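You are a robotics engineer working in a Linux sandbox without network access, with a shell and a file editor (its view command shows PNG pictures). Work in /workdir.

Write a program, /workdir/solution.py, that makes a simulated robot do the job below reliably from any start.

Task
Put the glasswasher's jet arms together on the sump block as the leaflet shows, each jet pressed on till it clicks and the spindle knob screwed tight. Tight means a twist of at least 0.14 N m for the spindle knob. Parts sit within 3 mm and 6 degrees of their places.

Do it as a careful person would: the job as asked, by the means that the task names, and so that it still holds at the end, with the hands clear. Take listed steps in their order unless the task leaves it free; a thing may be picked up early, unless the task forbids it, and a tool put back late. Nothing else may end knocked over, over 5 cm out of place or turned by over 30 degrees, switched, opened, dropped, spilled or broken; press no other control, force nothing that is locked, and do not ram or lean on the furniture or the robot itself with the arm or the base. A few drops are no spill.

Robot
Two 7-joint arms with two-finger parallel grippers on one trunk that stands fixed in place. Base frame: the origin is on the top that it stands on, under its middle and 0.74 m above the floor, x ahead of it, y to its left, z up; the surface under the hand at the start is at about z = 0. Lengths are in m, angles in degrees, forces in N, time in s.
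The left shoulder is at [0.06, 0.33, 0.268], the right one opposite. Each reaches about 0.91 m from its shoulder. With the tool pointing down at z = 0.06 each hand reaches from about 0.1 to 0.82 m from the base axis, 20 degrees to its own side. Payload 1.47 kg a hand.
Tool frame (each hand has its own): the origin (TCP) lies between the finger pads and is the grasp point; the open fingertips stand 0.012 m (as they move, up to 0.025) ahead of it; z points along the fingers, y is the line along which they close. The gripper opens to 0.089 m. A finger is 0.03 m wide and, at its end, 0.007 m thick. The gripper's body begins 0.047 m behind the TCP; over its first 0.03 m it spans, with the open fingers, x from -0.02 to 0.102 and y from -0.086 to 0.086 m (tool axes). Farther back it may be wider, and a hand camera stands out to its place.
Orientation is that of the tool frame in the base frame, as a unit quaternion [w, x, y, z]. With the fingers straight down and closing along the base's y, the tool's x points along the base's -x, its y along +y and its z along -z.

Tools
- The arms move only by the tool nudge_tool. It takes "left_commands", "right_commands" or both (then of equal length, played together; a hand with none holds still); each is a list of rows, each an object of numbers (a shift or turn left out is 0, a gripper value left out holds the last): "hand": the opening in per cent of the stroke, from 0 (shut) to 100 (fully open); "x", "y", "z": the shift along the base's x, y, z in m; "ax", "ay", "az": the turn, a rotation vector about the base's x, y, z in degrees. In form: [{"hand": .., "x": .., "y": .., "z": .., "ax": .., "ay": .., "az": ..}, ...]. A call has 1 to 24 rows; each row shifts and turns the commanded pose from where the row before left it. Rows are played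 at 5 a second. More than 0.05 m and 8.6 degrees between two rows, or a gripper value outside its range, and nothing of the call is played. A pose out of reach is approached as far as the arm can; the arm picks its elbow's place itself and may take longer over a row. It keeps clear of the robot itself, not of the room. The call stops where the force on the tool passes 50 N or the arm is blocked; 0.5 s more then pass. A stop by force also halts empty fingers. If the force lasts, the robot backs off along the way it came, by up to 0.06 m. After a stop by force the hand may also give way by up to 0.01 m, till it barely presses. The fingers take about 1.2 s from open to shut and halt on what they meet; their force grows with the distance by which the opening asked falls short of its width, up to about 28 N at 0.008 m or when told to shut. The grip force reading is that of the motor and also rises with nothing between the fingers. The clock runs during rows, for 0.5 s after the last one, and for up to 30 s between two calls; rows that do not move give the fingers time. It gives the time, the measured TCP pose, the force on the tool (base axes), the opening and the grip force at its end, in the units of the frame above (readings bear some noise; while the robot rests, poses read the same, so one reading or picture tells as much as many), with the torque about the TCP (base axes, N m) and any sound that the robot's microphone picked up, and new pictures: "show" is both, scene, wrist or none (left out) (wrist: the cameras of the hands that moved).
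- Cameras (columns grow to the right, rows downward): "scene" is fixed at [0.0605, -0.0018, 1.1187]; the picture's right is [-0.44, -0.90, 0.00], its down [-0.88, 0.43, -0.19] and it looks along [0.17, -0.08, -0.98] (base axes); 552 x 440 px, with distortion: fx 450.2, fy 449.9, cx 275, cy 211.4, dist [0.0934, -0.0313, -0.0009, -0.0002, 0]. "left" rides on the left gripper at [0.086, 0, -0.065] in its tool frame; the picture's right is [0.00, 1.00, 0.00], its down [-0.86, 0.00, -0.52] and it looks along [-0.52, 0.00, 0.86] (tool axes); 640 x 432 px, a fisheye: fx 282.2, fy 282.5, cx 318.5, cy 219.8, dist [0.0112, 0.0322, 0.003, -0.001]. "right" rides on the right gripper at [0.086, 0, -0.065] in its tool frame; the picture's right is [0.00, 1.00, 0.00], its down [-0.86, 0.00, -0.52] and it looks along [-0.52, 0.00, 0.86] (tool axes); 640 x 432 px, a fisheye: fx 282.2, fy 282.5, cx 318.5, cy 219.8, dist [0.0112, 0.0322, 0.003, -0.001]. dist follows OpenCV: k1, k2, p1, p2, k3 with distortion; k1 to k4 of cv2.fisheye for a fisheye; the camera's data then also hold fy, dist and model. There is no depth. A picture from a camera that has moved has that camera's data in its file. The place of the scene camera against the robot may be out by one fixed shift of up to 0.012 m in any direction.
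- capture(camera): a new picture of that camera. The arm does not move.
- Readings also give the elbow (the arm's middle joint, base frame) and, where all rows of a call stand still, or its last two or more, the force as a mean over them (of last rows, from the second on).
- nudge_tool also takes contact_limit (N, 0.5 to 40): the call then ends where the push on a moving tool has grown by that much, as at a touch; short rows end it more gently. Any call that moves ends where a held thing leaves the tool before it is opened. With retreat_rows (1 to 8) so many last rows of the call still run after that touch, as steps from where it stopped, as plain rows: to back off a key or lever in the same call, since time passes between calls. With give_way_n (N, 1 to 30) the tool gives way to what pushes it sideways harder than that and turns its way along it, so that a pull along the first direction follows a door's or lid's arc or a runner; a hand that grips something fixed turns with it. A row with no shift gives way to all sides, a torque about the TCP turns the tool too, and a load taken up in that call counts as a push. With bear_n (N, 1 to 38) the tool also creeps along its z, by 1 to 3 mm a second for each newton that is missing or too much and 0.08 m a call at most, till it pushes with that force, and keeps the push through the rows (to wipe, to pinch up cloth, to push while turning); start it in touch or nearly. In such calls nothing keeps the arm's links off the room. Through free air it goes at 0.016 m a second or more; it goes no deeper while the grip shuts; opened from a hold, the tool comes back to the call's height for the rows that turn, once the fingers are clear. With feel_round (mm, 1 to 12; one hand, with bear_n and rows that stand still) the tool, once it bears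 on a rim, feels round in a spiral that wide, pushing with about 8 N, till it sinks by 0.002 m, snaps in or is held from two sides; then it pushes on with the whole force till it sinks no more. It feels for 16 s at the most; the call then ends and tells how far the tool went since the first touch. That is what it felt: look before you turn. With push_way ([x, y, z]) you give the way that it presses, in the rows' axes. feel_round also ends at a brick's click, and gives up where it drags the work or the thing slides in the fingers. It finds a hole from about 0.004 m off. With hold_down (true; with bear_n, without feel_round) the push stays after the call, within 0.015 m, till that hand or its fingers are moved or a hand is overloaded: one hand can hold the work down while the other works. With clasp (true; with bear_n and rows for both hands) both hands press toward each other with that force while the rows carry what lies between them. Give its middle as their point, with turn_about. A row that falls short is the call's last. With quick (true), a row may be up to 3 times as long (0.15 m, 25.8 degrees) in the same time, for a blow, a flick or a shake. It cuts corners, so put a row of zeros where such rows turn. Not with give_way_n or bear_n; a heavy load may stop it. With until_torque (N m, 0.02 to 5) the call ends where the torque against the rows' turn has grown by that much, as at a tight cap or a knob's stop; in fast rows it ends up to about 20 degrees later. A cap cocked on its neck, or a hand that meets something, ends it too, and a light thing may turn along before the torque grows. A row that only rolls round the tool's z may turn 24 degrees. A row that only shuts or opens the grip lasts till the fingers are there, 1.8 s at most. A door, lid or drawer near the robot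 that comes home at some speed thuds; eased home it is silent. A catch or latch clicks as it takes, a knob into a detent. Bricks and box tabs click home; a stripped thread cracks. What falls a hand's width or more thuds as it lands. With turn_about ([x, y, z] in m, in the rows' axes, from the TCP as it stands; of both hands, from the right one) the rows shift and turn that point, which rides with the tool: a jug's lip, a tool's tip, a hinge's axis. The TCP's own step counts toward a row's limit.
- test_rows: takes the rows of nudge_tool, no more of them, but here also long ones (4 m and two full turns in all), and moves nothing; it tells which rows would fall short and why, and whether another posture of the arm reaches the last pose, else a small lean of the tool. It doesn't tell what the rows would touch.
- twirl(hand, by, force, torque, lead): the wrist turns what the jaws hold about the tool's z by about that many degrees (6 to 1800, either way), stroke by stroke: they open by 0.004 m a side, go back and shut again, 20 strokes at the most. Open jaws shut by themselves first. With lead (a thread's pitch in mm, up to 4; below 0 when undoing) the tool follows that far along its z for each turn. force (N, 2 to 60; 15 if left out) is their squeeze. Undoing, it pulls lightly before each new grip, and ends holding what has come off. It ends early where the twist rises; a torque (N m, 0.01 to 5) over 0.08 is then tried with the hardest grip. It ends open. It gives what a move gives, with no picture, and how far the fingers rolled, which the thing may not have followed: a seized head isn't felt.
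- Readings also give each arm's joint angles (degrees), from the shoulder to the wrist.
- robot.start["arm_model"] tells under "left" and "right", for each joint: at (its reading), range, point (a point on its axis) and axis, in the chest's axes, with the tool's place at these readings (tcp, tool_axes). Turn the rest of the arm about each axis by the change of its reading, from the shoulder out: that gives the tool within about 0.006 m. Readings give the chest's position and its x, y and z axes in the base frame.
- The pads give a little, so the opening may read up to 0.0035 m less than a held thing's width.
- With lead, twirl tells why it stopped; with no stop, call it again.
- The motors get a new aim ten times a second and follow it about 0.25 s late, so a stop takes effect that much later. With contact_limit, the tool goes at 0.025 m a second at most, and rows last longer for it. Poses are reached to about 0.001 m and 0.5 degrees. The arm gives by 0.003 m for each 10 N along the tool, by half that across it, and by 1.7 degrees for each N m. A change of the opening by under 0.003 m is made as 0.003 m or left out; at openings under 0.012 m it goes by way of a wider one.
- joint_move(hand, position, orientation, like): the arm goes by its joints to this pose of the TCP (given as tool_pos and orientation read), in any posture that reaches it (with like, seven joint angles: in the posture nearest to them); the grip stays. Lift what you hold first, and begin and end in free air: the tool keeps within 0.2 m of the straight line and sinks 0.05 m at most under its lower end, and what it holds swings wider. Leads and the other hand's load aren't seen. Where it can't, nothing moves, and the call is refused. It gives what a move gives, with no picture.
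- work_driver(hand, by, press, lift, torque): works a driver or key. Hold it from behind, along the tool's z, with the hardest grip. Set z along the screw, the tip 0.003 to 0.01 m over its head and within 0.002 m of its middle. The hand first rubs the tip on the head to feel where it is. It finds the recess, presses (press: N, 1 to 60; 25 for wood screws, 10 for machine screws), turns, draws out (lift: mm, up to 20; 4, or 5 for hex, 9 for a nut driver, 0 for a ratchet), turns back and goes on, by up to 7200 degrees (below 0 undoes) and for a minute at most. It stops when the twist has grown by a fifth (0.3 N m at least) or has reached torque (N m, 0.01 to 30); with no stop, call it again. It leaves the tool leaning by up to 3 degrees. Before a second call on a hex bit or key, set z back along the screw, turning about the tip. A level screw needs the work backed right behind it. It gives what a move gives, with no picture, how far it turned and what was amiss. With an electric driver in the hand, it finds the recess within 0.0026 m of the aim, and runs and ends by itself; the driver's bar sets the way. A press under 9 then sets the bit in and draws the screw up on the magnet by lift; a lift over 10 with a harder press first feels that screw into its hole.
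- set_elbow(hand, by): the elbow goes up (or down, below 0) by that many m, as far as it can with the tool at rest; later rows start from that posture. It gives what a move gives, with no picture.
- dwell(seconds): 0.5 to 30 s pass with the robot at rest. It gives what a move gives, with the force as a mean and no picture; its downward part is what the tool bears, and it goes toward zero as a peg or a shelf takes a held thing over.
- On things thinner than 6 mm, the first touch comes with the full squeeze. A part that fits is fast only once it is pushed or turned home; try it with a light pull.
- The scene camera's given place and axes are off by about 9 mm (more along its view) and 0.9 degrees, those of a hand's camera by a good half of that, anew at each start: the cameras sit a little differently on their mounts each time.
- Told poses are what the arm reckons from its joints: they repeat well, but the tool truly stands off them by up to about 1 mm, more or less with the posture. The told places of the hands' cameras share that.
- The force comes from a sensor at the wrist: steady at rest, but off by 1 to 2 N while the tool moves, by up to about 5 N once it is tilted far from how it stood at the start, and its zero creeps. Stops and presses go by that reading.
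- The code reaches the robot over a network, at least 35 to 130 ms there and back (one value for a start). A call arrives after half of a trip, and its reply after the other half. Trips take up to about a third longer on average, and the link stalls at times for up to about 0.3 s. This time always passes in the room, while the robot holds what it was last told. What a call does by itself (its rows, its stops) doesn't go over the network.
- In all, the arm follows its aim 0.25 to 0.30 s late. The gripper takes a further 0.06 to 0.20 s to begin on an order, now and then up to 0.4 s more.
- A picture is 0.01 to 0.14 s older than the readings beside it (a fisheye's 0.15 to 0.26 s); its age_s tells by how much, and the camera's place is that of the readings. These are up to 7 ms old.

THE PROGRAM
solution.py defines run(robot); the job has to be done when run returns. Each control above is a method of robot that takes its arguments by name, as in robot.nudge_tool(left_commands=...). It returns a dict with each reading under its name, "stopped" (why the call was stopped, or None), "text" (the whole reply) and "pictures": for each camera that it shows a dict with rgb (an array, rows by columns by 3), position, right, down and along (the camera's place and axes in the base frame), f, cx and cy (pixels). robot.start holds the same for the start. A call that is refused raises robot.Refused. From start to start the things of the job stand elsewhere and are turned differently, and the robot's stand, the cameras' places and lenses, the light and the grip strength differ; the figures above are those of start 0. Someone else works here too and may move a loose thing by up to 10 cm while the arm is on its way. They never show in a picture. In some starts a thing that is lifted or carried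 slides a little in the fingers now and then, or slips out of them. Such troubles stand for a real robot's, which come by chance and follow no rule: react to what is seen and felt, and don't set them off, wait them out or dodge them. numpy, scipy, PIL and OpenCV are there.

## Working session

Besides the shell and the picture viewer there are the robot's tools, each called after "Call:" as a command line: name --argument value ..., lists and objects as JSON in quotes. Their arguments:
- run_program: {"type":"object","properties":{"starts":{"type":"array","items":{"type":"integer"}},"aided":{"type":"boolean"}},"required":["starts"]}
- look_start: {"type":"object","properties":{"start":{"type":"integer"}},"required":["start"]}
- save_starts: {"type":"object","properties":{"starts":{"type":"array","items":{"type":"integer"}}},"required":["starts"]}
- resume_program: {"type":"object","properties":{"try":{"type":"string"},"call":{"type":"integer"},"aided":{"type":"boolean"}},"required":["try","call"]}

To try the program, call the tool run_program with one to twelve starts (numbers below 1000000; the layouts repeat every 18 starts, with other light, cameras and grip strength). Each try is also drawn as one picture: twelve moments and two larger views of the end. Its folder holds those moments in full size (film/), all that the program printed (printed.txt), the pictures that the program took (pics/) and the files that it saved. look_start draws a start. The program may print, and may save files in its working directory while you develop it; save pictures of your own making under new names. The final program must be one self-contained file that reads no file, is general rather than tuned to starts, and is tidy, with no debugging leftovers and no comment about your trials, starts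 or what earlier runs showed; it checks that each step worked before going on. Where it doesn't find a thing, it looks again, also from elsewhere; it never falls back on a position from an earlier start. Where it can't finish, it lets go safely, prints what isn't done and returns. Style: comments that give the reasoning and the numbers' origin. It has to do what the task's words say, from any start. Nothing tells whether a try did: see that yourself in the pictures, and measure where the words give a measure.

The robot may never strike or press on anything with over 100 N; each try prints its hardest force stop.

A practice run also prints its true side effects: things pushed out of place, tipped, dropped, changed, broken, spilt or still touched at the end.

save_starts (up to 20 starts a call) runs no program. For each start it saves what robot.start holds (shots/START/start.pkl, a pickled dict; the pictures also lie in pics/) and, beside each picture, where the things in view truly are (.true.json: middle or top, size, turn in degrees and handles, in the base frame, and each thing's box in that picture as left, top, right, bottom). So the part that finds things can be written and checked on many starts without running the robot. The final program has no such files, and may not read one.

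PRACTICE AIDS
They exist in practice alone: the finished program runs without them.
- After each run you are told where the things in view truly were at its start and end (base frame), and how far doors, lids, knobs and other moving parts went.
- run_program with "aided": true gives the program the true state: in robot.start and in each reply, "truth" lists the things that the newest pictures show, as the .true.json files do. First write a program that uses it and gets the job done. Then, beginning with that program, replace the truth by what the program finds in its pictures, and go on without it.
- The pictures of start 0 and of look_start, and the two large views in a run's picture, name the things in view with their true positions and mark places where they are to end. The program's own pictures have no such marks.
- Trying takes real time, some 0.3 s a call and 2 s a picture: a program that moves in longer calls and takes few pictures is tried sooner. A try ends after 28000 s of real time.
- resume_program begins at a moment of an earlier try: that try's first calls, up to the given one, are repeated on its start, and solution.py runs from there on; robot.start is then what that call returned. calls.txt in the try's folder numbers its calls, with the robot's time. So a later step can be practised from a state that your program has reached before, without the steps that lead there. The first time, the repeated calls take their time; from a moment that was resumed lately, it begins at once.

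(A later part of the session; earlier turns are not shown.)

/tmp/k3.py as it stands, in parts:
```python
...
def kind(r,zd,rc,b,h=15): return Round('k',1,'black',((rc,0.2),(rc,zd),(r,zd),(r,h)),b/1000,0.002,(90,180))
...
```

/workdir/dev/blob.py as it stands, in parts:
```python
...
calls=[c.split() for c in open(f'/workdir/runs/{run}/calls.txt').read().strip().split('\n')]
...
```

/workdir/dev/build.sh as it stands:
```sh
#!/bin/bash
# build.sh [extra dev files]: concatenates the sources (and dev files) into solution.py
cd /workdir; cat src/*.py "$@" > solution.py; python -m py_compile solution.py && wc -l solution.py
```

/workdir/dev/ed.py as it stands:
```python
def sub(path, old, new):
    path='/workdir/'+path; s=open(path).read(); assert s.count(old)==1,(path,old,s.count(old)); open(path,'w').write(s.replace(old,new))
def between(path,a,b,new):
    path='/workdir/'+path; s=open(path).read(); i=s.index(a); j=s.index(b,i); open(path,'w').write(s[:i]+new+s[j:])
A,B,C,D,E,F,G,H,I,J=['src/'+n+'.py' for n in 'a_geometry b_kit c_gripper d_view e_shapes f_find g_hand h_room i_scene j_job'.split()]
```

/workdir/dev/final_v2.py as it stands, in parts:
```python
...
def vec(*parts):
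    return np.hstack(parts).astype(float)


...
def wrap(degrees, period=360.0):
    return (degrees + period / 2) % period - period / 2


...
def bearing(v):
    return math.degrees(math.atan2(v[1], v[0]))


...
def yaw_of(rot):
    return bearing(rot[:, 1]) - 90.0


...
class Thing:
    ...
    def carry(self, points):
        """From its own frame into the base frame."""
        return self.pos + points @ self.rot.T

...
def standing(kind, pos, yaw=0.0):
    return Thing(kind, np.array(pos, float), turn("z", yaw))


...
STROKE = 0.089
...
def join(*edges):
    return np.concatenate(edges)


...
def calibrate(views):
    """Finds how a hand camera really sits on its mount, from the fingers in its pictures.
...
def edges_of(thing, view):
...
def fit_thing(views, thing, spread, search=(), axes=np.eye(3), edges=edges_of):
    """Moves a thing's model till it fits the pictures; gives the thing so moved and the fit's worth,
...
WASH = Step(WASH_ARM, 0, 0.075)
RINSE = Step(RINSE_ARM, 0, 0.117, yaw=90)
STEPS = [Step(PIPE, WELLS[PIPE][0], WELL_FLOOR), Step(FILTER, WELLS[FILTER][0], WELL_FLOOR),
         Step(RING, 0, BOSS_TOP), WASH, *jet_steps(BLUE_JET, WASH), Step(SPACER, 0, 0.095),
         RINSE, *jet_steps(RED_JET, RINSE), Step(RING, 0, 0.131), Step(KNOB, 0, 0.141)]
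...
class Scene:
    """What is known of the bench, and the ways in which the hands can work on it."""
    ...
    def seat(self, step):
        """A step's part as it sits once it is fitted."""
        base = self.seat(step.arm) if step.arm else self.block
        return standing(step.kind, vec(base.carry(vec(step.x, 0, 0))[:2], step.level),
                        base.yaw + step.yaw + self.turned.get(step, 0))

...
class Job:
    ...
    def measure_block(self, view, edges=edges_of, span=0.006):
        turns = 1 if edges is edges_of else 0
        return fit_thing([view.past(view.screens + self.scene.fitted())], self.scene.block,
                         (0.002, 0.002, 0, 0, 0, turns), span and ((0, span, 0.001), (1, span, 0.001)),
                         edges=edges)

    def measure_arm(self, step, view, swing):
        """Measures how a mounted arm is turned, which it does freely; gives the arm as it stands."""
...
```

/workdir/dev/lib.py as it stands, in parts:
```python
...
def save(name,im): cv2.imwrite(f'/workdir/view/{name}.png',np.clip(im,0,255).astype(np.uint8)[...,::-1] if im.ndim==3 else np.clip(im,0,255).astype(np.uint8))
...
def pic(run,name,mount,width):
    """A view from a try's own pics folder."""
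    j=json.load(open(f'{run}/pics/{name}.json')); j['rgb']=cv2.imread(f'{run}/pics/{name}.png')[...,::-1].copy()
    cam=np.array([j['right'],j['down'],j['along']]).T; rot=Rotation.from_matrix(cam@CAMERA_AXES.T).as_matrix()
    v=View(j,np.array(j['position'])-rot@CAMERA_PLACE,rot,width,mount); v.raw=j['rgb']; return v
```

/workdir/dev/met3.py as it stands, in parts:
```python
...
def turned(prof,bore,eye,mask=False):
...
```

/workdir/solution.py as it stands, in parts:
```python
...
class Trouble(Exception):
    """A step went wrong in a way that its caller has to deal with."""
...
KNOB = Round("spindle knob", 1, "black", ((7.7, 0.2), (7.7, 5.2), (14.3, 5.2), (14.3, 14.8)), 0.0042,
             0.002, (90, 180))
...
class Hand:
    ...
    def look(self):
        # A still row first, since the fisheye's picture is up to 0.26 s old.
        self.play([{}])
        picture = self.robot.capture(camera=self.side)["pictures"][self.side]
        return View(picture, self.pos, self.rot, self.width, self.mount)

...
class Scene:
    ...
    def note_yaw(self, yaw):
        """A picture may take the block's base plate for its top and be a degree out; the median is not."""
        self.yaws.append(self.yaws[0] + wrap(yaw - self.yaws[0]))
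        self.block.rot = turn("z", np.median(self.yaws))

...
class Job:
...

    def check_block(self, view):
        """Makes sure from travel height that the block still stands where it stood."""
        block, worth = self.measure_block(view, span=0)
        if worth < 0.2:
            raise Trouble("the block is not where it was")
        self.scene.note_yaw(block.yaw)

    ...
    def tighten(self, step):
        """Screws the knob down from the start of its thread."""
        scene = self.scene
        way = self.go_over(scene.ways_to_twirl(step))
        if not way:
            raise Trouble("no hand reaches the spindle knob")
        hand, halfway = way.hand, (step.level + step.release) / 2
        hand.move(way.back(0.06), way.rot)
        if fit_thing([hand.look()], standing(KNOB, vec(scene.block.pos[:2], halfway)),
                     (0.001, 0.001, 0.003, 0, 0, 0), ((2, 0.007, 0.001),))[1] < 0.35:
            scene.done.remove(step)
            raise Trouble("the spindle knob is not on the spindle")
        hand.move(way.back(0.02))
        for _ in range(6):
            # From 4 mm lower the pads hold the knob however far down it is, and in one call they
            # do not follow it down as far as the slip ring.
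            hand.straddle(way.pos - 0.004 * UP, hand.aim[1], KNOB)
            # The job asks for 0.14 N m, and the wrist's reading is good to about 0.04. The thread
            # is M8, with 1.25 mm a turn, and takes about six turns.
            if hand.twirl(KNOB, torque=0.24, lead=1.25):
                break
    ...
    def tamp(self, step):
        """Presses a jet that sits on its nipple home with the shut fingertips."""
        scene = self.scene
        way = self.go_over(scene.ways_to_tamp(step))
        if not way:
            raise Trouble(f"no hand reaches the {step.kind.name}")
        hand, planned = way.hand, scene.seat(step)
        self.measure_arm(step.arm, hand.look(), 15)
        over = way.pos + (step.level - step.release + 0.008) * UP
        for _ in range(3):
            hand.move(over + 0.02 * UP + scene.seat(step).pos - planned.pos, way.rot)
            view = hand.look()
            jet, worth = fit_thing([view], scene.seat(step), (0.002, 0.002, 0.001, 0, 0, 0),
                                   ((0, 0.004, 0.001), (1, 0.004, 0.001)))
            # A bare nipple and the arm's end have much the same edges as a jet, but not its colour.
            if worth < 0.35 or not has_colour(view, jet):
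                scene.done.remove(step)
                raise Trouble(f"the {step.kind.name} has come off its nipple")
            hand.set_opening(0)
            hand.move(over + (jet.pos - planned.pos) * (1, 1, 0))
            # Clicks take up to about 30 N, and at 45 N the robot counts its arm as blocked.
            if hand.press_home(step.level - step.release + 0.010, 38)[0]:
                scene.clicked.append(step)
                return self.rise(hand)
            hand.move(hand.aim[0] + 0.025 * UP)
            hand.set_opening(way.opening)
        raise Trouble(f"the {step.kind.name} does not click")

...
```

```bash
cd /workdir; cat > dev/final_looks.py <<'E'
import sys,os
exec(open('/workdir/dev/lib.py').read())
# start: spindle x, y, rinse off, wash off, block off
T={187:(.325,-.168,0,-.48,0),188:(.325,-.168,.86,0,0),189:(.325,-.168,-.29,-.24,0),190:(.225,-.168,-.29,0,0),191:(.325,-.168,-.29,0,0),
192:(.325,-.168,.86,.24,0),193:(.275,-.318,.29,.24,0),194:(.325,-.168,0,0,0),195:(.275,-.168,-.29,0,0),196:(.325,-.168,-.57,.24,0),
197:(.325,-.268,-.57,0,0),198:(.325,-.168,0,0,0),199:(.325,-.168,1.43,0,0),200:(.3225,-.168,-.29,-.24,1.2),201:(.3215,-.167,-.57,.24,1.9),
202:(.3245,-.218,.57,.24,0),203:(.325,-.168,.57,-.24,0),204:(.325,-.218,-.29,-.24,0)}
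def load(s):
    f=f'/workdir/dev/fl_{s}.pkl'
    run=glob.glob(f'/workdir/runs/06[24]_start{s}')[0]
    names=sorted((os.path.basename(f)[:-4] for f in glob.glob(run+'/pics/*.png') if 'scene' not in f and not os.path.basename(f).startswith('000')),key=lambda n:int(n.split('_')[0]))
    if os.path.exists(f): mounts=pickle.load(open(f,'rb'))
    else:
        mounts={h:calibrate([pic(run,n,np.zeros(6),STROKE*o) for n,o in zip([n for n in names if n.endswith(h)],(1,.55,.25,1))]) for h in ('left','right')}
        pickle.dump(mounts,open(f,'wb'))
    L=[l.split() for l in open(run+'/calls.txt')]
    last=max(i for i,l in enumerate(L) if l[3]=='twirl')
    k=sum(l[3]=='capture' for l in L[last:])
    sc=Scene.__new__(Scene); sc.block=standing("block",vec(*T[s][:2],0),-90); sc.done=list(STEPS); sc.clicked=list(STEPS); sc.turned={WASH:0.,RINSE:0.}; sc.loose=[]; sc.yaws=[]
    return sc,[(n,pic(run,n,mounts[n.split('_')[1]],0.045)) for n in names[-k:]]
if __name__=='__main__':
  for s in map(int,sys.argv[1:]):
    sc,vs=load(s); job=Job.__new__(Job); job.scene=sc
    out=[]
    for n,v in vs:
        b,w=job.measure_block(v,span=0)
        out.append('%s%.2f:%+.1f(%.2f)'%(n.split('_')[1][0],v.tool_pos[2],wrap(b.yaw+90)-T[s][4],w))
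    v=vs[-1][1]
    a=job.measure_arm(RINSE,v,15)
    print(s,'rinse last %+.2f true %+.2f | block err'%(wrap(a.yaw,180),T[s][2]),' '.join(out),flush=True)
E
(python dev/final_looks.py 187 188 189 190 191 192 193 194 195 > dev/fl_a.txt 2>&1 & python dev/final_looks.py 196 197 198 199 200 201 202 203 204 > dev/fl_b.txt 2>&1; wait); cat dev/fl_a.txt dev/fl_b.txt; sed -n 1590,1604p dev/final_v2.py; ls runs/064_start199/pics/*.png | tail -1
```

```text
187 rinse last +0.86 true +0.00 | block err l0.29:-1.0(0.44) l0.14:+0.2(0.30) l0.29:-0.2(0.39) r0.29:-0.5(0.27) r0.18:-0.2(0.81) r0.29:+0.0(0.70) r0.18:-0.2(0.81) r0.29:-0.0(0.70)
188 rinse last +0.15 true +0.86 | block err l0.29:+0.6(0.69) l0.14:-0.1(0.83) l0.29:-0.3(0.73) r0.29:-0.3(0.86) r0.18:-0.1(0.83) r0.29:-0.3(0.91) r0.18:-0.1(0.87) r0.29:-0.3(0.86)
189 rinse last -0.16 true -0.29 | block err l0.29:+0.3(0.72) l0.14:-0.1(0.87) l0.29:-0.0(0.66) r0.29:+0.3(0.83) r0.18:+0.1(0.98) r0.29:+0.2(0.96) r0.18:+0.1(0.98) r0.29:+0.2(0.86)
190 rinse last -0.09 true -0.29 | block err l0.29:+0.0(0.75) l0.14:+0.1(0.75) l0.29:+0.0(0.77) r0.29:+0.2(0.84) r0.18:+0.3(0.75) r0.29:+0.3(0.89)
191 rinse last -0.35 true -0.29 | block err l0.29:+0.3(0.67) l0.14:+0.1(0.85) l0.29:+0.1(0.70) r0.29:-0.1(0.80) r0.18:+0.0(0.82) r0.29:+0.1(0.83)
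192 rinse last +0.61 true +0.86 | block err l0.29:-0.1(0.72) l0.14:-0.2(0.86) l0.29:-0.2(0.72) r0.29:+0.1(0.81) r0.18:+0.0(0.82) r0.29:+0.1(0.87)
193 rinse last -0.26 true +0.29 | block err r0.29:+0.1(0.69) r0.14:-0.1(0.81) r0.29:+0.3(0.72) r0.29:+0.1(0.79) r0.18:+0.1(0.95) r0.29:-0.0(0.84)
194 rinse last -0.55 true +0.00 | block err l0.29:+0.4(0.68) l0.14:+0.0(0.79) l0.29:-0.4(0.76) r0.29:-0.1(0.75) r0.18:-0.1(0.76) r0.29:-0.1(0.84)
195 rinse last +0.21 true -0.29 | block err l0.29:-0.4(0.67) l0.14:+0.3(0.58) l0.29:-0.3(0.66) r0.29:+0.3(0.78) r0.18:+0.1(0.90) r0.29:+0.1(0.86)
196 rinse last -0.55 true -0.57 | block err l0.29:-0.2(0.69) l0.14:-0.1(0.74) l0.29:-0.2(0.65) r0.29:+0.1(0.83) r0.18:+0.0(0.86) r0.29:+0.0(0.81) r0.18:+0.0(0.92) r0.29:+0.1(0.77)
197 rinse last -0.18 true -0.57 | block err r0.29:+1.5(0.51) r0.14:+0.2(0.42) r0.29:-0.6(0.56) r0.29:-0.3(0.62) r0.18:-0.0(0.83) r0.29:-0.1(0.82)
198 rinse last +0.43 true +0.00 | block err l0.29:+0.2(0.78) l0.14:-0.1(0.97) l0.29:+0.3(0.86) r0.29:+0.2(0.85) r0.18:+0.2(0.77) r0.29:+0.1(0.90)
199 rinse last +1.90 true +1.43 | block err l0.29:+0.4(0.70) l0.14:+0.2(0.75) l0.29:-0.1(0.73) r0.29:+0.2(0.87)
200 rinse last -0.84 true -0.29 | block err l0.29:+0.0(0.70) r0.29:-0.2(0.75) r0.18:-0.1(0.95) r0.29:-0.2(0.90)
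201 rinse last -0.49 true -0.57 | block err l0.29:-0.3(0.70) l0.14:-0.1(0.82) l0.29:-0.3(0.72) l0.14:-0.1(0.84) l0.29:-0.3(0.69) r0.29:+0.1(0.77) r0.18:-0.0(0.87) r0.29:+0.1(0.77) r0.18:+0.1(0.82) r0.29:-0.0(0.83)
202 rinse last +0.51 true +0.57 | block err r0.29:-0.3(0.78) r0.14:+0.4(0.73) r0.29:+0.7(0.65) r0.29:+0.4(0.77) r0.18:+0.4(0.80) r0.29:+0.4(0.97)
203 rinse last +0.16 true +0.57 | block err l0.29:-0.3(0.69) r0.29:+0.0(0.90) r0.18:-0.2(0.94) r0.29:-0.4(0.90) r0.18:-0.3(0.92) r0.29:-0.2(0.78) r0.18:-0.3(0.94) r0.29:-0.3(0.90)
204 rinse last -1.08 true -0.29 | block err r0.29:-0.1(0.80) r0.14:+0.1(0.69) r0.29:+0.2(0.67) r0.29:-0.2(0.87) r0.18:+0.1(0.88) r0.29:+0.0(0.90)
        return np.vstack([self.fixed, resting_arm(idle.arm, self.parked[idle])]
                         + [surface(thing) for thing in things + self.fitted(step)])

    def find_all(self, views):
        """Takes in a round of pictures; tells whether they show the block and the leaflet."""
        views = [view.past(self.fitted()) for view in views]
        # Close looks and touch have told the block's place better than these pictures can.
        stays = self.block and fit_block(views, self.block, 0)[1] > 0.3
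        block, leaflet = self.block if stays else find_block(views), self.leaflet or find_leaflet(views)
        if not block or not leaflet:
            return False
        self.block, self.leaflet, self.yaws = block, leaflet, self.yaws if stays else [block.yaw]
        self.fixed = np.vstack([fixtures(self.hands, find_bench(views)), surface(leaflet)])
        self.parked = {hand: parking(hand, self.fixed) for hand in self.hands}
        self.find_loose([view.past([block] + self.fitted()) for view in views])
runs/064_start199/pics/877_right.png
```

```bash
cd /workdir; sed -n '/^def join/,/^def across/p;/^def edges_of/,/^def fit_thing/p;/^def unobscured/,/^def arm_edges/p' dev/final_v2.py; sed -n '/    def fitted/,/^    def /p' dev/final_v2.py; cat > dev/final_looks2.py <<'E'
import sys
src=open('/workdir/dev/final_looks.py').read().split("if __name__")[0].replace("for l in L[last:])","for l in L[last:])+1")
exec(src)
def with_jets(sc,step):
    jets=[j for j in STEPS if j.arm is step]
    def edges(arm,view):
        return join(edges_of(arm,view),*(edges_of(standing(j.kind,arm.carry(vec(j.x,0,arm.kind.height)),arm.yaw),view)+vec(j.x,0,arm.kind.height) for j in jets))
    return edges
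def by_jets(sc,step,v):
    jets=[j for j in STEPS if j.arm is step][-2:]
    fits=[fit_thing([v],sc.seat(j),(0.002,0.002,0,0,0,0),((0,0.003,0.001),(1,0.003,0.001))) for j in jets]
    return wrap(bearing(fits[0][0].pos-fits[1][0].pos)-step.yaw+90,180),min(f[1] for f in fits)
rng=np.random.default_rng(0)
for s in map(int,sys.argv[1:]):
    sc,vs=load(s); job=Job.__new__(Job); job.scene=sc
    b,w=job.measure_block(vs[0][1],span=0)
    out='%d knob look z%.2f %+.1f(%.2f)'%(s,vs[0][1].tool_pos[2],wrap(b.yaw+90)-T[s][4],w)
    far=[v for n,v in vs[1:] if v.tool_pos[2]>0.25]
    # the last far look at the wash arm: camera along y
    washv=[v for v in far if abs(wrap(yaw_of(v.rot if False else v.tool_rot)-90,180))<30][-1]
    for step,v,true in ((RINSE,far[-1],T[s][2]),(WASH,washv,T[s][3])):
        e1,e2=[],[]
        for k in range(3):
            sc.block.pos=vec(*T[s][:2],0)+vec(*rng.normal(0,0.0007,2),0); sc.turned={WASH:0.,RINSE:0.}; sc.turned[step]=rng.normal(0,2)
            a=job.measure_arm(step,v,15); e1.append(wrap(a.yaw-step.yaw+90,180)-true)
            y,w=by_jets(sc,step,v); e2.append(y-true)
        out+=' | %s edges %s jets %s (%.2f)'%(step.kind.name[:4],' '.join('%+.1f'%x for x in e1),' '.join('%+.1f'%x for x in e2),w)
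    print(out,flush=True)
E
(python dev/final_looks2.py 187 188 189 190 191 192 193 194 195 > dev/fl_a.txt 2>&1 & python dev/final_looks2.py 196 197 198 199 200 201 202 203 204 > dev/fl_b.txt 2>&1; wait); cat dev/fl_a.txt dev/fl_b.txt
```

```text
def join(*edges):
    return np.concatenate(edges)


def line(start, end, count):
    points = np.linspace(start, end, count)
    return np.stack([points, points + 1e-4 * unit(np.subtract(end, start))], 1)


def arc(radius, z, start=0.0, span=360.0, count=36):
    angles = np.radians(start + span * (np.arange(count) + 0.5) / count)
    angles = np.stack([angles, angles + 1e-4 / radius], 1)
    return np.stack([radius * np.cos(angles), radius * np.sin(angles), np.full_like(angles, z)], -1)


def across(view, edges):
def unobscured(edges, eye, solid):
    """The edges from which the way to the eye does not run through `solid(x, y, z)`."""
    way = edges[:, :1] + np.linspace(0.001, 0.06, 40)[:, None] * unit(eye - edges[:, :1])
    return edges[~solid(*np.moveaxis(way, -1, 0)).any(1)]


def turned_edges(profile, bore, eye):
    """The edges of a turned part that show from `eye`, both in the part's own frame."""
    radii, heights = np.array(profile, float).T / 1000
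    edges = [arc(radius, z) for radius, z in zip(radii, heights)]
    if bore > 0.003:
        edges += [arc(bore, heights[-1], count=20), arc(bore, heights[0], count=20)]
    for r0, z0, r1, z1 in zip(radii, heights, radii[1:], heights[1:]):
        if z1 > z0:
            # The line of sight grazes a cone's flank this far round from the eye's side.
            cosine = (r0 + (r1 - r0) * (eye[2] - z0) / (z1 - z0)) / max(apart(eye, (0, 0)), 1e-6)
            for side in (-1, 1) if abs(cosine) < 1 else ():
                way = heading(bearing(eye) + side * math.degrees(math.acos(cosine)))
                flank = line(r0 * way + z0 * UP, r1 * way + z1 * UP, 3 + int((z1 - z0) / 0.003))
                edges.append(flank[1:-1])

    def solid(x, y, z):
        return ((z > heights[0]) & (z < heights[-1]) & (np.hypot(x, y) > bore)
                & (np.hypot(x, y) < np.interp(z, heights, radii) - 1e-4))

    return unobscured(join(*edges), eye, solid)


def arm_edges(kind):
def edges_of(thing, view):
    eye = thing.local(view.pos)
    if isinstance(thing.kind, Round):
        return turned_edges(thing.kind.profile, thing.kind.bore, eye)
    if isinstance(thing.kind, JetArm):
        return fallen_arm_edges(thing.kind, eye) if thing.fallen else arm_edges(thing.kind)
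    return join(block_edges(), turned_edges(SPINDLE_PROFILE, 0, eye))


def fit_thing(views, thing, spread, search=(), axes=np.eye(3), edges=edges_of):
    def fitted(self, but=None):
        return [self.seat(step) for step in self.done if step is not but]

    def spindle(self):
187 knob look z0.23 +0.6(0.46) | rins edges +0.8 +0.8 +0.1 jets +0.6 +0.6 +0.4 (0.66) | wash edges +0.1 -0.3 +0.1 jets +0.0 -0.0 +0.0 (0.76)
188 knob look z0.23 -0.2(0.72) | rins edges -0.7 +0.0 -0.7 jets -0.0 -0.1 -0.0 (0.83) | wash edges +0.0 -0.0 -0.0 jets +0.1 +0.1 +0.1 (0.83)
189 knob look z0.23 +0.2(0.68) | rins edges +0.5 +0.0 +0.6 jets +0.1 +0.1 +0.1 (0.81) | wash edges -0.2 +0.1 -0.1 jets +0.1 +0.1 +0.1 (0.82)
190 knob look z0.24 +0.0(0.68) | rins edges +0.8 +0.2 +0.8 jets +0.5 +0.5 +0.5 (0.82) | wash edges -0.2 -0.2 -0.1 jets -0.1 +0.2 -0.3 (0.00)
191 knob look z0.23 -0.1(0.53) | rins edges +1.4 +0.4 -0.0 jets +0.0 +0.0 +0.1 (0.91) | wash edges -0.4 -0.3 -0.5 jets -0.1 -0.1 -0.1 (0.81)
192 knob look z0.23 -0.2(0.64) | rins edges -0.5 +0.2 -0.3 jets -0.0 -0.1 -0.0 (0.74) | wash edges +0.2 +0.0 -0.4 jets -0.2 -0.2 -0.2 (0.83)
193 knob look z0.23 +0.1(0.68) | rins edges -0.6 -0.5 -0.5 jets +0.0 +0.0 +0.0 (0.83) | wash edges +0.0 -0.0 -0.0 jets -0.0 -0.0 -0.0 (0.82)
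194 knob look z0.23 +0.4(0.58) | rins edges -0.9 -0.5 +0.1 jets -0.3 -0.3 -0.3 (0.83) | wash edges -0.3 -0.2 -0.1 jets -0.0 -0.1 -0.1 (0.80)
195 knob look z0.24 +0.9(0.52) | rins edges -0.4 +0.5 -0.4 jets +0.0 +0.1 +0.0 (0.77) | wash edges -0.1 -0.1 -0.2 jets +0.1 +0.1 +0.1 (0.84)
196 knob look z0.23 +0.1(0.65) | rins edges +0.0 -0.0 -0.5 jets -0.1 -0.1 -0.1 (0.67) | wash edges +0.1 +0.2 +0.1 jets +0.0 +0.0 +0.0 (0.82)
197 knob look z0.23 -0.5(0.22) | rins edges +0.4 +0.3 +0.4 jets +0.0 +0.0 +0.0 (0.76) | wash edges -0.1 -0.1 -0.1 jets -0.2 -0.1 -0.2 (0.65)
198 knob look z0.23 +0.2(0.53) | rins edges +0.9 +0.3 +0.3 jets +0.3 +0.3 +0.3 (0.82) | wash edges +0.0 +0.0 +0.0 jets +0.1 +0.1 +0.1 (0.89)
199 knob look z0.24 +0.1(0.70) | rins edges -0.3 -0.2 +0.9 jets +0.2 +0.2 +0.3 (0.76) | wash edges -0.0 +0.0 -0.0 jets +0.2 +0.2 +0.2 (0.79)
200 knob look z0.24 -0.3(0.51) | rins edges -0.0 +0.6 +0.6 jets +0.0 +0.0 +0.0 (0.85) | wash edges -0.2 -0.2 -0.3 jets -0.1 -0.1 -0.1 (0.79)
201 knob look z0.23 -0.5(0.58) | rins edges -0.1 +0.5 -0.1 jets +0.3 +0.3 +0.3 (0.79) | wash edges -0.3 -0.3 -0.3 jets +0.0 +0.0 +0.0 (0.83)
202 knob look z0.23 +0.2(0.70) | rins edges +0.1 -0.1 +1.3 jets -0.1 -0.1 -0.1 (0.83) | wash edges -0.1 -0.0 +0.0 jets +0.2 +0.2 +0.2 (0.81)
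203 knob look z0.23 -0.5(0.67) | rins edges -1.2 -0.2 -0.3 jets -0.4 -0.4 -0.4 (0.87) | wash edges -0.3 -0.2 -0.0 jets +0.0 +0.0 +0.0 (0.86)
204 knob look z0.23 -0.1(0.66) | rins edges -0.6 +0.4 -0.6 jets -0.2 -0.2 -0.2 (0.83) | wash edges +0.1 -0.3 -0.3 jets +0.0 +0.0 +0.1 (0.81)
```

```bash
cd /workdir; cp -r src src_bak12; grep -n "^WASH_ARM\|^RINSE_ARM" -A2 solution.py; python - <<'E'
exec(open('/workdir/dev/ed.py').read())
sub(J,'''    def check_block(self, view):
''','''    def measure_turn(self, step, view):
        """Measures how far an arm with all its jets has turned off its place on the block."""
        scene, search = self.scene, ((0, 0.003, 0.001), (1, 0.003, 0.001))
        yaw = self.measure_arm(step, view, 15).yaw
        # The outermost jets tell that to 0.2 degrees, three times better than the arm's bright edges.
        outermost = [scene.seat(jet) for jet in STEPS if jet.arm is step][-2:]
        jets, worths = zip(*(fit_thing([view], jet, (0.002, 0.002, 0, 0, 0, 0), search) for jet in outermost))
        if min(worths) > 0.5:
            yaw = bearing(jets[0].pos - jets[1].pos)
        self.check_block(view)
        scene.turned[step] = wrap(yaw - scene.block.yaw - step.yaw, 180)
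        return scene.turned[step]

    def check_block(self, view):
''')
sub(J,'''            view = hand.look()
            self.check_block(view)
            off = wrap(self.measure_arm(step, view, 15).yaw - scene.block.yaw - step.yaw, 180)
''','''            off = self.measure_turn(step, hand.look())
''')
sub(J,'''        if fit_thing([hand.look()], standing(KNOB, vec(scene.block.pos[:2], halfway)),
                     (0.001, 0.001, 0.003, 0, 0, 0), ((2, 0.007, 0.001),))[1] < 0.35:
            scene.done.remove(step)
            raise Trouble("the spindle knob is not on the spindle")
''','''        view = hand.look()
        if fit_thing([view], standing(KNOB, vec(scene.block.pos[:2], halfway)),
                     (0.001, 0.001, 0.003, 0, 0, 0), ((2, 0.007, 0.001),))[1] < 0.35:
            scene.done.remove(step)
            raise Trouble("the spindle knob is not on the spindle")
        # The block stands loose, and feeling for the spindle may have turned it by a degree or two.
        # So that the arms are squared to it as it is now, all the looks before this count as one.
        scene.yaws = [scene.block.yaw]
        scene.note_yaw(self.measure_block(view, span=0)[0].yaw)
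''')
E
dev/build.sh; diff solution.py dev/final_v2.py | head -60; awk '{ if (length($0)>110) print FILENAME": "FNR": "length($0) }' solution.py; ls runs/064_start197/pics/*.png | xargs -n1 basename | tr '\n' ' ' | sed 's/.png//g' | cut -c 600-1600; echo; sed -n '/    def pick/,/^    def /p' solution.py
```

```text
131:WASH_ARM = JetArm("wash arm", 1, "blue", 0.0219, 0.0198, 0.134, (0.0175, 0.0131),
132-                  (0.048, 0.084, 0.120), 0.0039, 3.8, 0.003, (90, 159))
133:RINSE_ARM = JetArm("rinse arm", 1, "red", 0.0159, 0.0138, 0.113, (0.0116, 0.0081),
134-                   (0.100,), 0.0029, 7.3, 0.002, (90, 142))
135-ROUND_KINDS = (FILTER, BLUE_JET, RED_JET, SPACER, RING, PIPE, KNOB)
2302 solution.py
1917,1929d1916
<     def measure_turn(self, step, view):
<         """Measures how far an arm with all its jets has turned off its place on the block."""
<         scene, search = self.scene, ((0, 0.003, 0.001), (1, 0.003, 0.001))
<         yaw = self.measure_arm(step, view, 15).yaw
<         # The outermost jets tell that to 0.2 degrees, three times better than the arm's bright edges.
<         outermost = [scene.seat(jet) for jet in STEPS if jet.arm is step][-2:]
<         jets, worths = zip(*(fit_thing([view], jet, (0.002, 0.002, 0, 0, 0, 0), search) for jet in outermost))
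<         if min(worths) > 0.5:
<             yaw = bearing(jets[0].pos - jets[1].pos)
<         self.check_block(view)
<         scene.turned[step] = wrap(yaw - scene.block.yaw - step.yaw, 180)
<         return scene.turned[step]
< 
2089,2090c2076
<         view = hand.look()
<         if fit_thing([view], standing(KNOB, vec(scene.block.pos[:2], halfway)),
---
>         if fit_thing([hand.look()], standing(KNOB, vec(scene.block.pos[:2], halfway)),
2094,2097d2079
<         # The block stands loose, and feeling for the spindle may have turned it by a degree or two.
<         # So that the arms are squared to it as it is now, all the looks before this count as one.
<         scene.yaws = [scene.block.yaw]
<         scene.note_yaw(self.measure_block(view, span=0)[0].yaw)
2247c2229,2231
<             off = self.measure_turn(step, hand.look())
---
>             view = hand.look()
>             self.check_block(view)
>             off = wrap(self.measure_arm(step, view, 15).yaw - scene.block.yaw - step.yaw, 180)
_right 504_right 510_right 519_left 528_left 532_left 536_left 540_left 544_left 550_right 554_right 558_right 562_right 569_left 578_left 582_left 586_left 590_left 594_left 600_right 604_right 608_right 612_right 619_left 641_right 652_right 659_right 666_right 675_right 679_right 691_right 698_right 702_right 721_right 730_right 734_right 756_left 767_left 773_left 782_right 793_right 803_right 821_right 824_right 833_right 839_right 842_right 851_right 

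    def pick(self, part, way):
        """Takes a part, unless a close look calls for a new plan; tells whether it did."""
        hand, kind = way.hand, part.kind
        grip = 0 if part.fallen else kind.grip
        # With the fingertips 7 cm up nothing on the bench can touch them, even if it has moved.
        hand.move(way.back(0.07 - grip), way.rot)
        seen = find_again(hand.look(), part)
        if not seen:
            raise Trouble(f"the {kind.name} is not where it was")
        same = seen.rot[:, 2] @ part.rot[:, 2] > math.cos(math.radians(15))
        spin = turn("z", wrap(seen.yaw - part.yaw, 180 if isinstance(kind, JetArm) else 360))
        way.pos, way.rot = seen.pos + spin @ (way.pos - part.pos), spin @ way.rot
        part.pos, part.rot = seen.pos, seen.rot
        hand.lean = round(lean_of(way.rot))
        if not same or not hand.reaches((way.pos, way.rot)):
            if same:
                self.scene.barred.add((part, hand, hand.lean))
            self.rise(hand)
            return False
        if not part.fallen:
            part.rot = turn("z", yaw_of(way.rot))       # its x is taken to run along the camera's view
        rise = surface(part)[:, 2].max() + 0.005 - grip
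        # A rolled hand has to slide in along its fingers, since one of them goes under the part.
        hand.move(way.pos - rise * way.rot[:, 2] if abs(way.rot[2, 1]) > 0.1 else way.back(rise), way.rot)
        hand.straddle(way.pos, way.rot, kind)
        hand.set_opening(0)
        # The pads give, so a held thing reads up to 3.5 mm narrower; a fallen one may also turn.
        width = girth(part, hand.pos, hand.rot)
        if not (width / 3 if part.fallen else width - 0.005) < hand.width < width + 0.003:
            hand.set_opening(max(way.opening, hand.width + 0.006))
            raise Trouble(f"the fingers did not close on the {kind.name} as they should")
        self.scene.loose.remove(part)
        hand.hold(part)
        hand.load.pos[1] -= hand.load.middle[1]     # the jaws centre it
        self.rise(hand)
        return True

    def let_go(self, hand):
```

View /workdir/runs/064_start197/film.png

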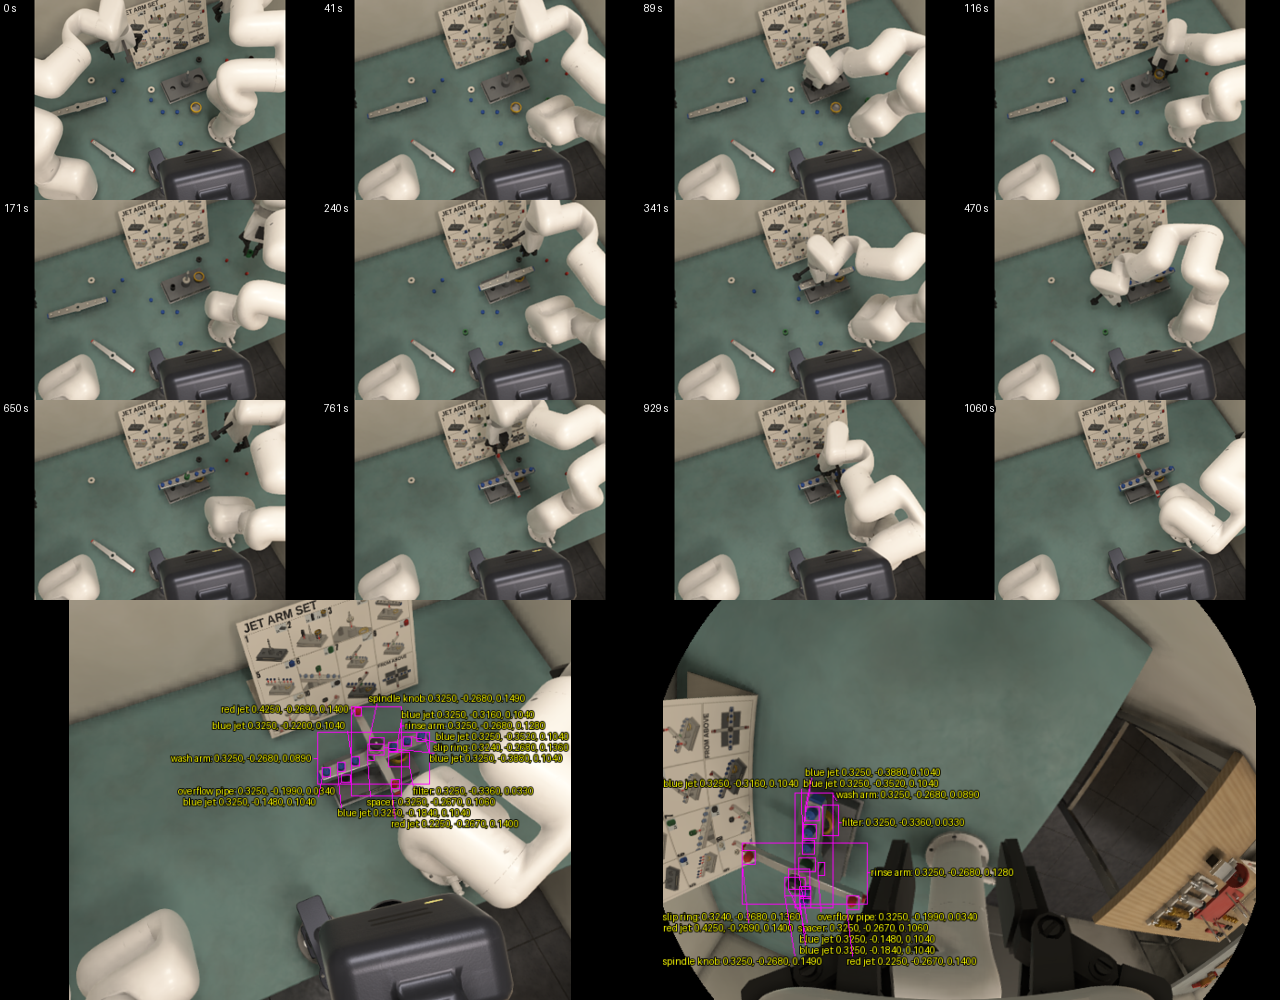

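```bash
cd /workdir; cp solution.py dev/final_v3.py; python - <<'E'
import glob,os
run='runs/064_start197'
names=sorted((os.path.basename(f)[:-4] for f in glob.glob(run+'/pics/*.png') if not os.path.basename(f).startswith('000')),key=lambda n:int(n.split('_')[0]))
L=[l.split() for l in open(run+'/calls.txt')]
caps=[int(l[0]) for l in L if l[3]=='capture']
for n,c in zip(names,caps):
    if n in('519_left','569_left','619_left'): print(n,[' '.join(l) for l in L[c-1:c+5]])
E
cat dev/blob.py | head -40; ls dev/x*.py | tail -3
```

```text
519_left ['477 544.0 s capture', '478 547.8 s test_rows', '479 548.8 s nudge_tool', '480 550.7 s nudge_tool', '481 552.9 s nudge_tool', '482 555.8 s joint_move']
569_left ['525 611.4 s capture', '526 615.3 s test_rows', '527 616.3 s nudge_tool', '528 618.3 s nudge_tool', '529 620.6 s nudge_tool', '530 623.4 s joint_move']
619_left ['573 678.8 s capture', '574 679.0 s test_rows', '575 680.0 s nudge_tool', '576 681.6 s nudge_tool', '577 682.7 s nudge_tool', '578 684.9 s nudge_tool']
# blob.py RUN TAG: writes dev/_blob.py with that state and the arm model; prints the call to resume from
import sys,pickle,re
run,tag=sys.argv[1:3]; s=int(re.search(r'start(\d+)',run)[1])
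st=pickle.load(open(f'/workdir/shots/{s%18}/start.pkl','rb'))
open('/workdir/dev/_blob.py','w').write('BLOB = %r\nARM_MODEL = %r\n'%(open(f'/workdir/runs/{run}/state_{tag}.pkl','rb').read(),st['arm_model']))
log=open(f'/workdir/runs/{run}/log.txt').read(); t=float(re.search(r'STATE %s after call \d+ time ([\d.]+)'%tag,log)[1])
calls=[c.split() for c in open(f'/workdir/runs/{run}/calls.txt').read().strip().split('\n')]
print('resume at',[c for c in calls if abs(float(c[1])-t)<0.35])
dev/x7.py
dev/x8.py
dev/x9.py
```

```bash
cd /workdir; cat > solution.py <<'E'
def run(robot):
    r = robot.start; s = "left"
    print(r["time_s"], r[s+"_tool_pos"], r[s+"_orientation"], "F", r[s+"_contact_force"], "T", r[s+"_torque"], "w", r[s+"_width"], r[s+"_joint angles"], r["stopped"], r.get("heard"))
    print(robot.dwell(seconds=1)[s+"_contact_force"])
    robot.capture(camera="left"); robot.capture(camera="scene")
E
```

```text
(no output)
```

Call:
resume_program --try "064_start197" --call 480

```text
start 197: the program ran to its end; ended at 552 s after 3 calls; force stops 0; side effects: none; picture: runs/068_start197/film.png
truly, at the start (base frame, m): filter middle [0.19, -0.256, 0.025], turned 136.0 degrees; overflow pipe middle [0.32, -0.619, 0.026], turned 30.0 degrees; slip ring middle [0.533, 0.153, 0.005], turned -112.0 degrees; slip ring middle [0.37, -0.104, 0.005], turned -153.0 degrees; wash arm middle [0.413, 0.251, 0.014], turned 85.0 degrees; spacer middle [0.173, -0.422, 0.011], turned -118.0 degrees; rinse arm middle [0.137, 0.172, 0.011], turned -147.0 degrees; blue jet middle [0.475, 0.011, 0.009], turned -105.0 degrees; blue jet middle [0.24, -0.111, 0.009], turned 89.0 degrees; blue jet middle [0.433, 0.068, 0.009], turned 33.0 degrees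; blue jet middle [0.319, -0.083, 0.009], turned -75.0 degrees; blue jet middle [0.214, -0.175, 0.009], turned -145.0 degrees; blue jet middle [0.071, -0.128, 0.009], turned 72.0 degrees; red jet middle [0.374, -0.525, 0.009], turned 162.0 degrees; red jet middle [0.268, -0.58, 0.009], turned -109.0 degrees; spindle knob middle [0.433, -0.395, 0.008], turned 61.0 degrees
truly, at the end (base frame, m): filter middle [0.325, -0.336, 0.033], turned 56.0 degrees; overflow pipe middle [0.325, -0.199, 0.034], turned 19.0 degrees; slip ring middle [0.533, 0.153, 0.005], turned -112.0 degrees; wash arm middle [0.325, -0.268, 0.089], turned 87.0 degrees; spacer middle [0.325, -0.267, 0.106], turned -61.0 degrees; rinse arm middle [0.137, 0.172, 0.011], turned -147.0 degrees; blue jet middle [0.328, -0.22, 0.104], turned -60.0 degrees; blue jet middle [0.331, -0.148, 0.104], turned 88.0 degrees; blue jet middle [0.321, -0.352, 0.104], turned -111.0 degrees; blue jet middle [0.323, -0.316, 0.104], turned -76.0 degrees; blue jet middle [0.329, -0.184, 0.104], turned -148.0 degrees; blue jet middle [0.319, -0.388, 0.104], turned -101.0 degrees; red jet middle [0.374, -0.525, 0.009], turned 162.0 degrees; red jet middle [0.268, -0.58, 0.009], turned -109.0 degrees; spindle knob middle [0.433, -0.395, 0.008], turned 61.0 degrees
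550.7 [0.1404, 0.1739, 0.0282] [0.081, 0.919, 0.275, -0.272] F [-0.3, 0.0, 0.8] T [0.0, -0.01, -0.03] w 0.0432 [16.8, -19.5, 18.9, 176.8, 51.0, 49.7, 23.7] stopped in row 1 (left hand): the force on the tool changed by as much as was asked; the commanded pose now lies on the row's line, as far along as the tool got None
[-0.6, -0.3, 0.6]
```

```bash
cd /workdir; cp dev/final_v3.py solution.py; ls runs/068_start197/pics; python - <<'E'
from PIL import Image
import glob
f=sorted(glob.glob('/workdir/runs/068_start197/pics/*.png'))[-2:]
ims=[Image.open(x).convert('RGB') for x in ['/workdir/runs/064_start197/pics/519_left.png','/workdir/runs/064_start197/pics/619_left.png']+f]
W=Image.new('RGB',(1280,880))
for i,im in enumerate(ims): W.paste(im,((i%2)*640,(i//2)*440))
W.save('/workdir/dev/s197.png')
E
```

```text
526_left.json
526_left.png
527_scene.json
527_scene.png
```

View /workdir/dev/s197.png

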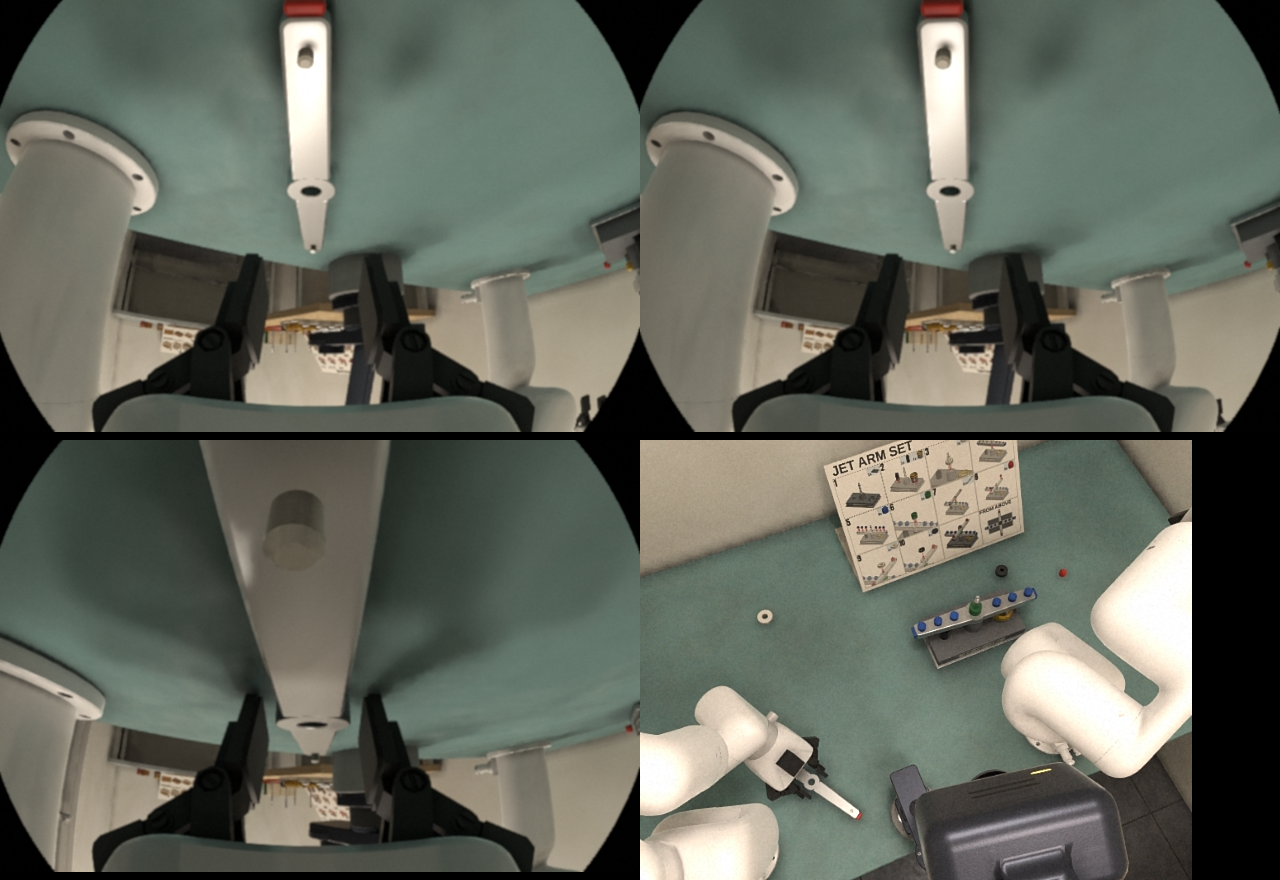

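```bash
cd /workdir; sed -n '/^def gripper_boxes/,/^def finger_outline/p;/^def grip_pose/,/^def righting_pose/p;/^def approaches/,/^def grip_pose/p' solution.py | grep -v '^$'; sed -n '/    def ways_to_pick/,/^    def /p;/    def holds_for/,/^    def /p;/    def fetch/,/^    def /p' solution.py| grep -v '^$'
```

```text
def gripper_boxes(width):
    """The hand as boxes in the tool frame, each reaching from its front face z back to the wrist.
    Rows are x from, x to, y from, y to, z; sizes as one hand's camera shows the other hand.
    """
    half, tip = width / 2, tip_lead(width)
    finger = [(-0.0165, 0.0165, half, half + 0.007, tip),
              (-0.0165, 0.0165, half, half + 0.014, tip - 0.011),
              (-0.016, 0.016, half, half + 0.028, tip - 0.036),
              (-0.012, 0.012, half, half + 0.042, tip - 0.050),
              (-0.012, 0.012, half, min(half + 0.054, 0.089), tip - 0.060)]
    mirrored = [(x0, x1, -y1, -y0, z) for x0, x1, y0, y1, z in finger]
    body = [(-0.028, 0.028, -0.056, 0.056, -0.046),
            (-0.039, 0.039, -0.056, 0.056, -0.085),
            (0.0, 0.108, -0.017, 0.017, -0.060),       # the camera on its stalk
            (-0.059, 0.0, -0.022, 0.022, -0.078),      # the small box opposite the camera
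            (-0.048, 0.048, -0.048, 0.048, -0.15)]     # the wrist
    return np.array(finger + mirrored + body)
def finger_outline(width):
def approaches(hand, poses, opening, obstacles, least=0.002):
    """The poses that a hand can come down to with this opening, the best first.
    `poses` are (place, axes, penalty); a penalty of 1 weighs as much as 1 mm less room.
    """
    rated, boxes = [], gripper_boxes(opening)
    for pos, rot, penalty in poses:
        # The wrist is in the middle of its range when the camera looks back at the shoulder.
        roll = abs(wrap(yaw_of(rot) - bearing(hand.arm.shoulder - pos)))
        if roll < 165 and apart(pos, hand.arm.shoulder) < 0.85 and lowest(pos, rot, boxes[10:]) > 0.008:
            room = min(clearance(obstacles, pos, rot, boxes), 0.012)
            if room >= least:
                rated.append((penalty + roll / 60 - 1000 * room, pos, rot, room))
    for _, pos, rot, room in sorted(rated, key=lambda entry: entry[0]):
        joints = hand.arm.solve(pos, rot)
        posture = None if joints is None else posture_over(hand.arm, pos, rot)
        way = Approach(hand, pos, rot, posture, opening, room)
        if (way.posture is not None
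                and min(arm_clearance(obstacles, hand.arm, at) for at in (joints, way.posture)) > 0.005
                and min(clearance(obstacles, way.back(rise), rot, boxes)
                        for rise in np.arange(0.03, 0.2, 0.03)) >= least):
            yield way
def grip_pose(part, yaw, lean=0.0, stretch=0.0):
def grip_pose(part, yaw, lean=0.0, stretch=0.0):
    """Where the tool has to stand to hold a part.
    A leaning finger comes down on one corner, so the part is taken nearer to that corner. With a
    `stretch` of 1 it is taken as far toward the other corner as the pads still cover it, and a
    little lower to make up for that. A steep lean is chosen for want of room, and always stretches.
    """
    rot, slant = pointing_down(yaw, lean), abs(math.sin(math.radians(lean)))
    low, cover = (0.0015, part.middle[2]) if part.fallen else (part.pos[2] + part.kind.grip, 0.006)
    stretch = 1 if abs(lean) > 25 and not part.fallen else stretch
    low = np.interp(stretch, (0.5, 1), (low, max(low - 0.0015, 0.0005)))
    along = np.interp(stretch, (0, 1), (0.0165 - 0.014 * min(abs(lean) / 35, 1),
                                        min(cover / max(slant, 0.01), 0.029)))
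    on_pads = vec((0.0165 - along) * (1 if lean >= 0 else -1), 0, tip_lead(2 * part.kind.radius))
    return vec(part.middle[:2], low + along * slant) - rot @ on_pads, rot
def righting_pose(part, lean):
    def ways_to_pick(self, part, hand, lean, also=(), along=0.0, askew=0, stretch=0.5):
        """Ways to a part past all obstacles and those `also` given.
        An arm may be taken so far `along` from its hub, and a fallen part so many degrees `askew`.
        """
        if (part, hand, lean) in self.barred:
            return
        obstacles = np.vstack([self.obstacles(hand, part), *also])
        spot = Thing(part.kind, part.carry(vec(along, 0, 0)), part.rot)
        any_yaw = isinstance(part.kind, Round) and not part.fallen
        yaws = range(0, 360, 10) if any_yaw else part.yaw + askew + vec(180, 0)
        # A part is found to within a millimetre, so a tight spot may be entered with 3 mm a side.
        for gap, stretched in ((0.006, 0), (0.003, 0), (0.003, stretch)):
            poses = [(*grip_pose(spot, yaw, lean, stretched), 0) for yaw in yaws]
            yield from approaches(hand, poses, girth(part, *poses[0][:2]) + 2 * gap, obstacles)
    # A plan is a part, the ways to pick it, and the lean at which to set it down again, if at all.
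    def plans_to_right(self, part):
    def holds_for(self, step):
        """The hands and leans with which a step's part could be fitted."""
        refused = {hand for barred, hand, _ in self.barred if barred is step}
        for hands, leans in product(([hand for hand in self.hands if hand not in refused], self.hands),
                                    (FITTING_LEANS, LEANS[:7])):
            holds = [(hand, lean) for lean in leans for hand in hands
                     if (step, hand, lean) not in self.barred
                     and any(self.ways_to_seat(step, hand, load_of(step.kind, lean)))]
            if holds:
                break
        return holds
    def ways_to_tamp(self, step):
    def fetch(self, step):
        """Takes a part for this step in such a way that it can be fitted; gives the hand."""
        holds = self.scene.holds_for(step)
        if not holds or not self.scene.parts(step.kind):
            raise Trouble(f"no {step.kind.name} is to be seen" if holds else "no hand reaches the seat")
        # A part that has landed upside down has to be turned three times.
        for _ in range(8):
            hand = self.follow(self.scene.plans_to_fetch(step, holds), holds)
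            if hand:
                return hand
        raise Trouble(f"the {step.kind.name} does not come to stand where a hand can take it")
    # -- fitting
    def pose_for(self, hand, step, pos, yaw=None):
```

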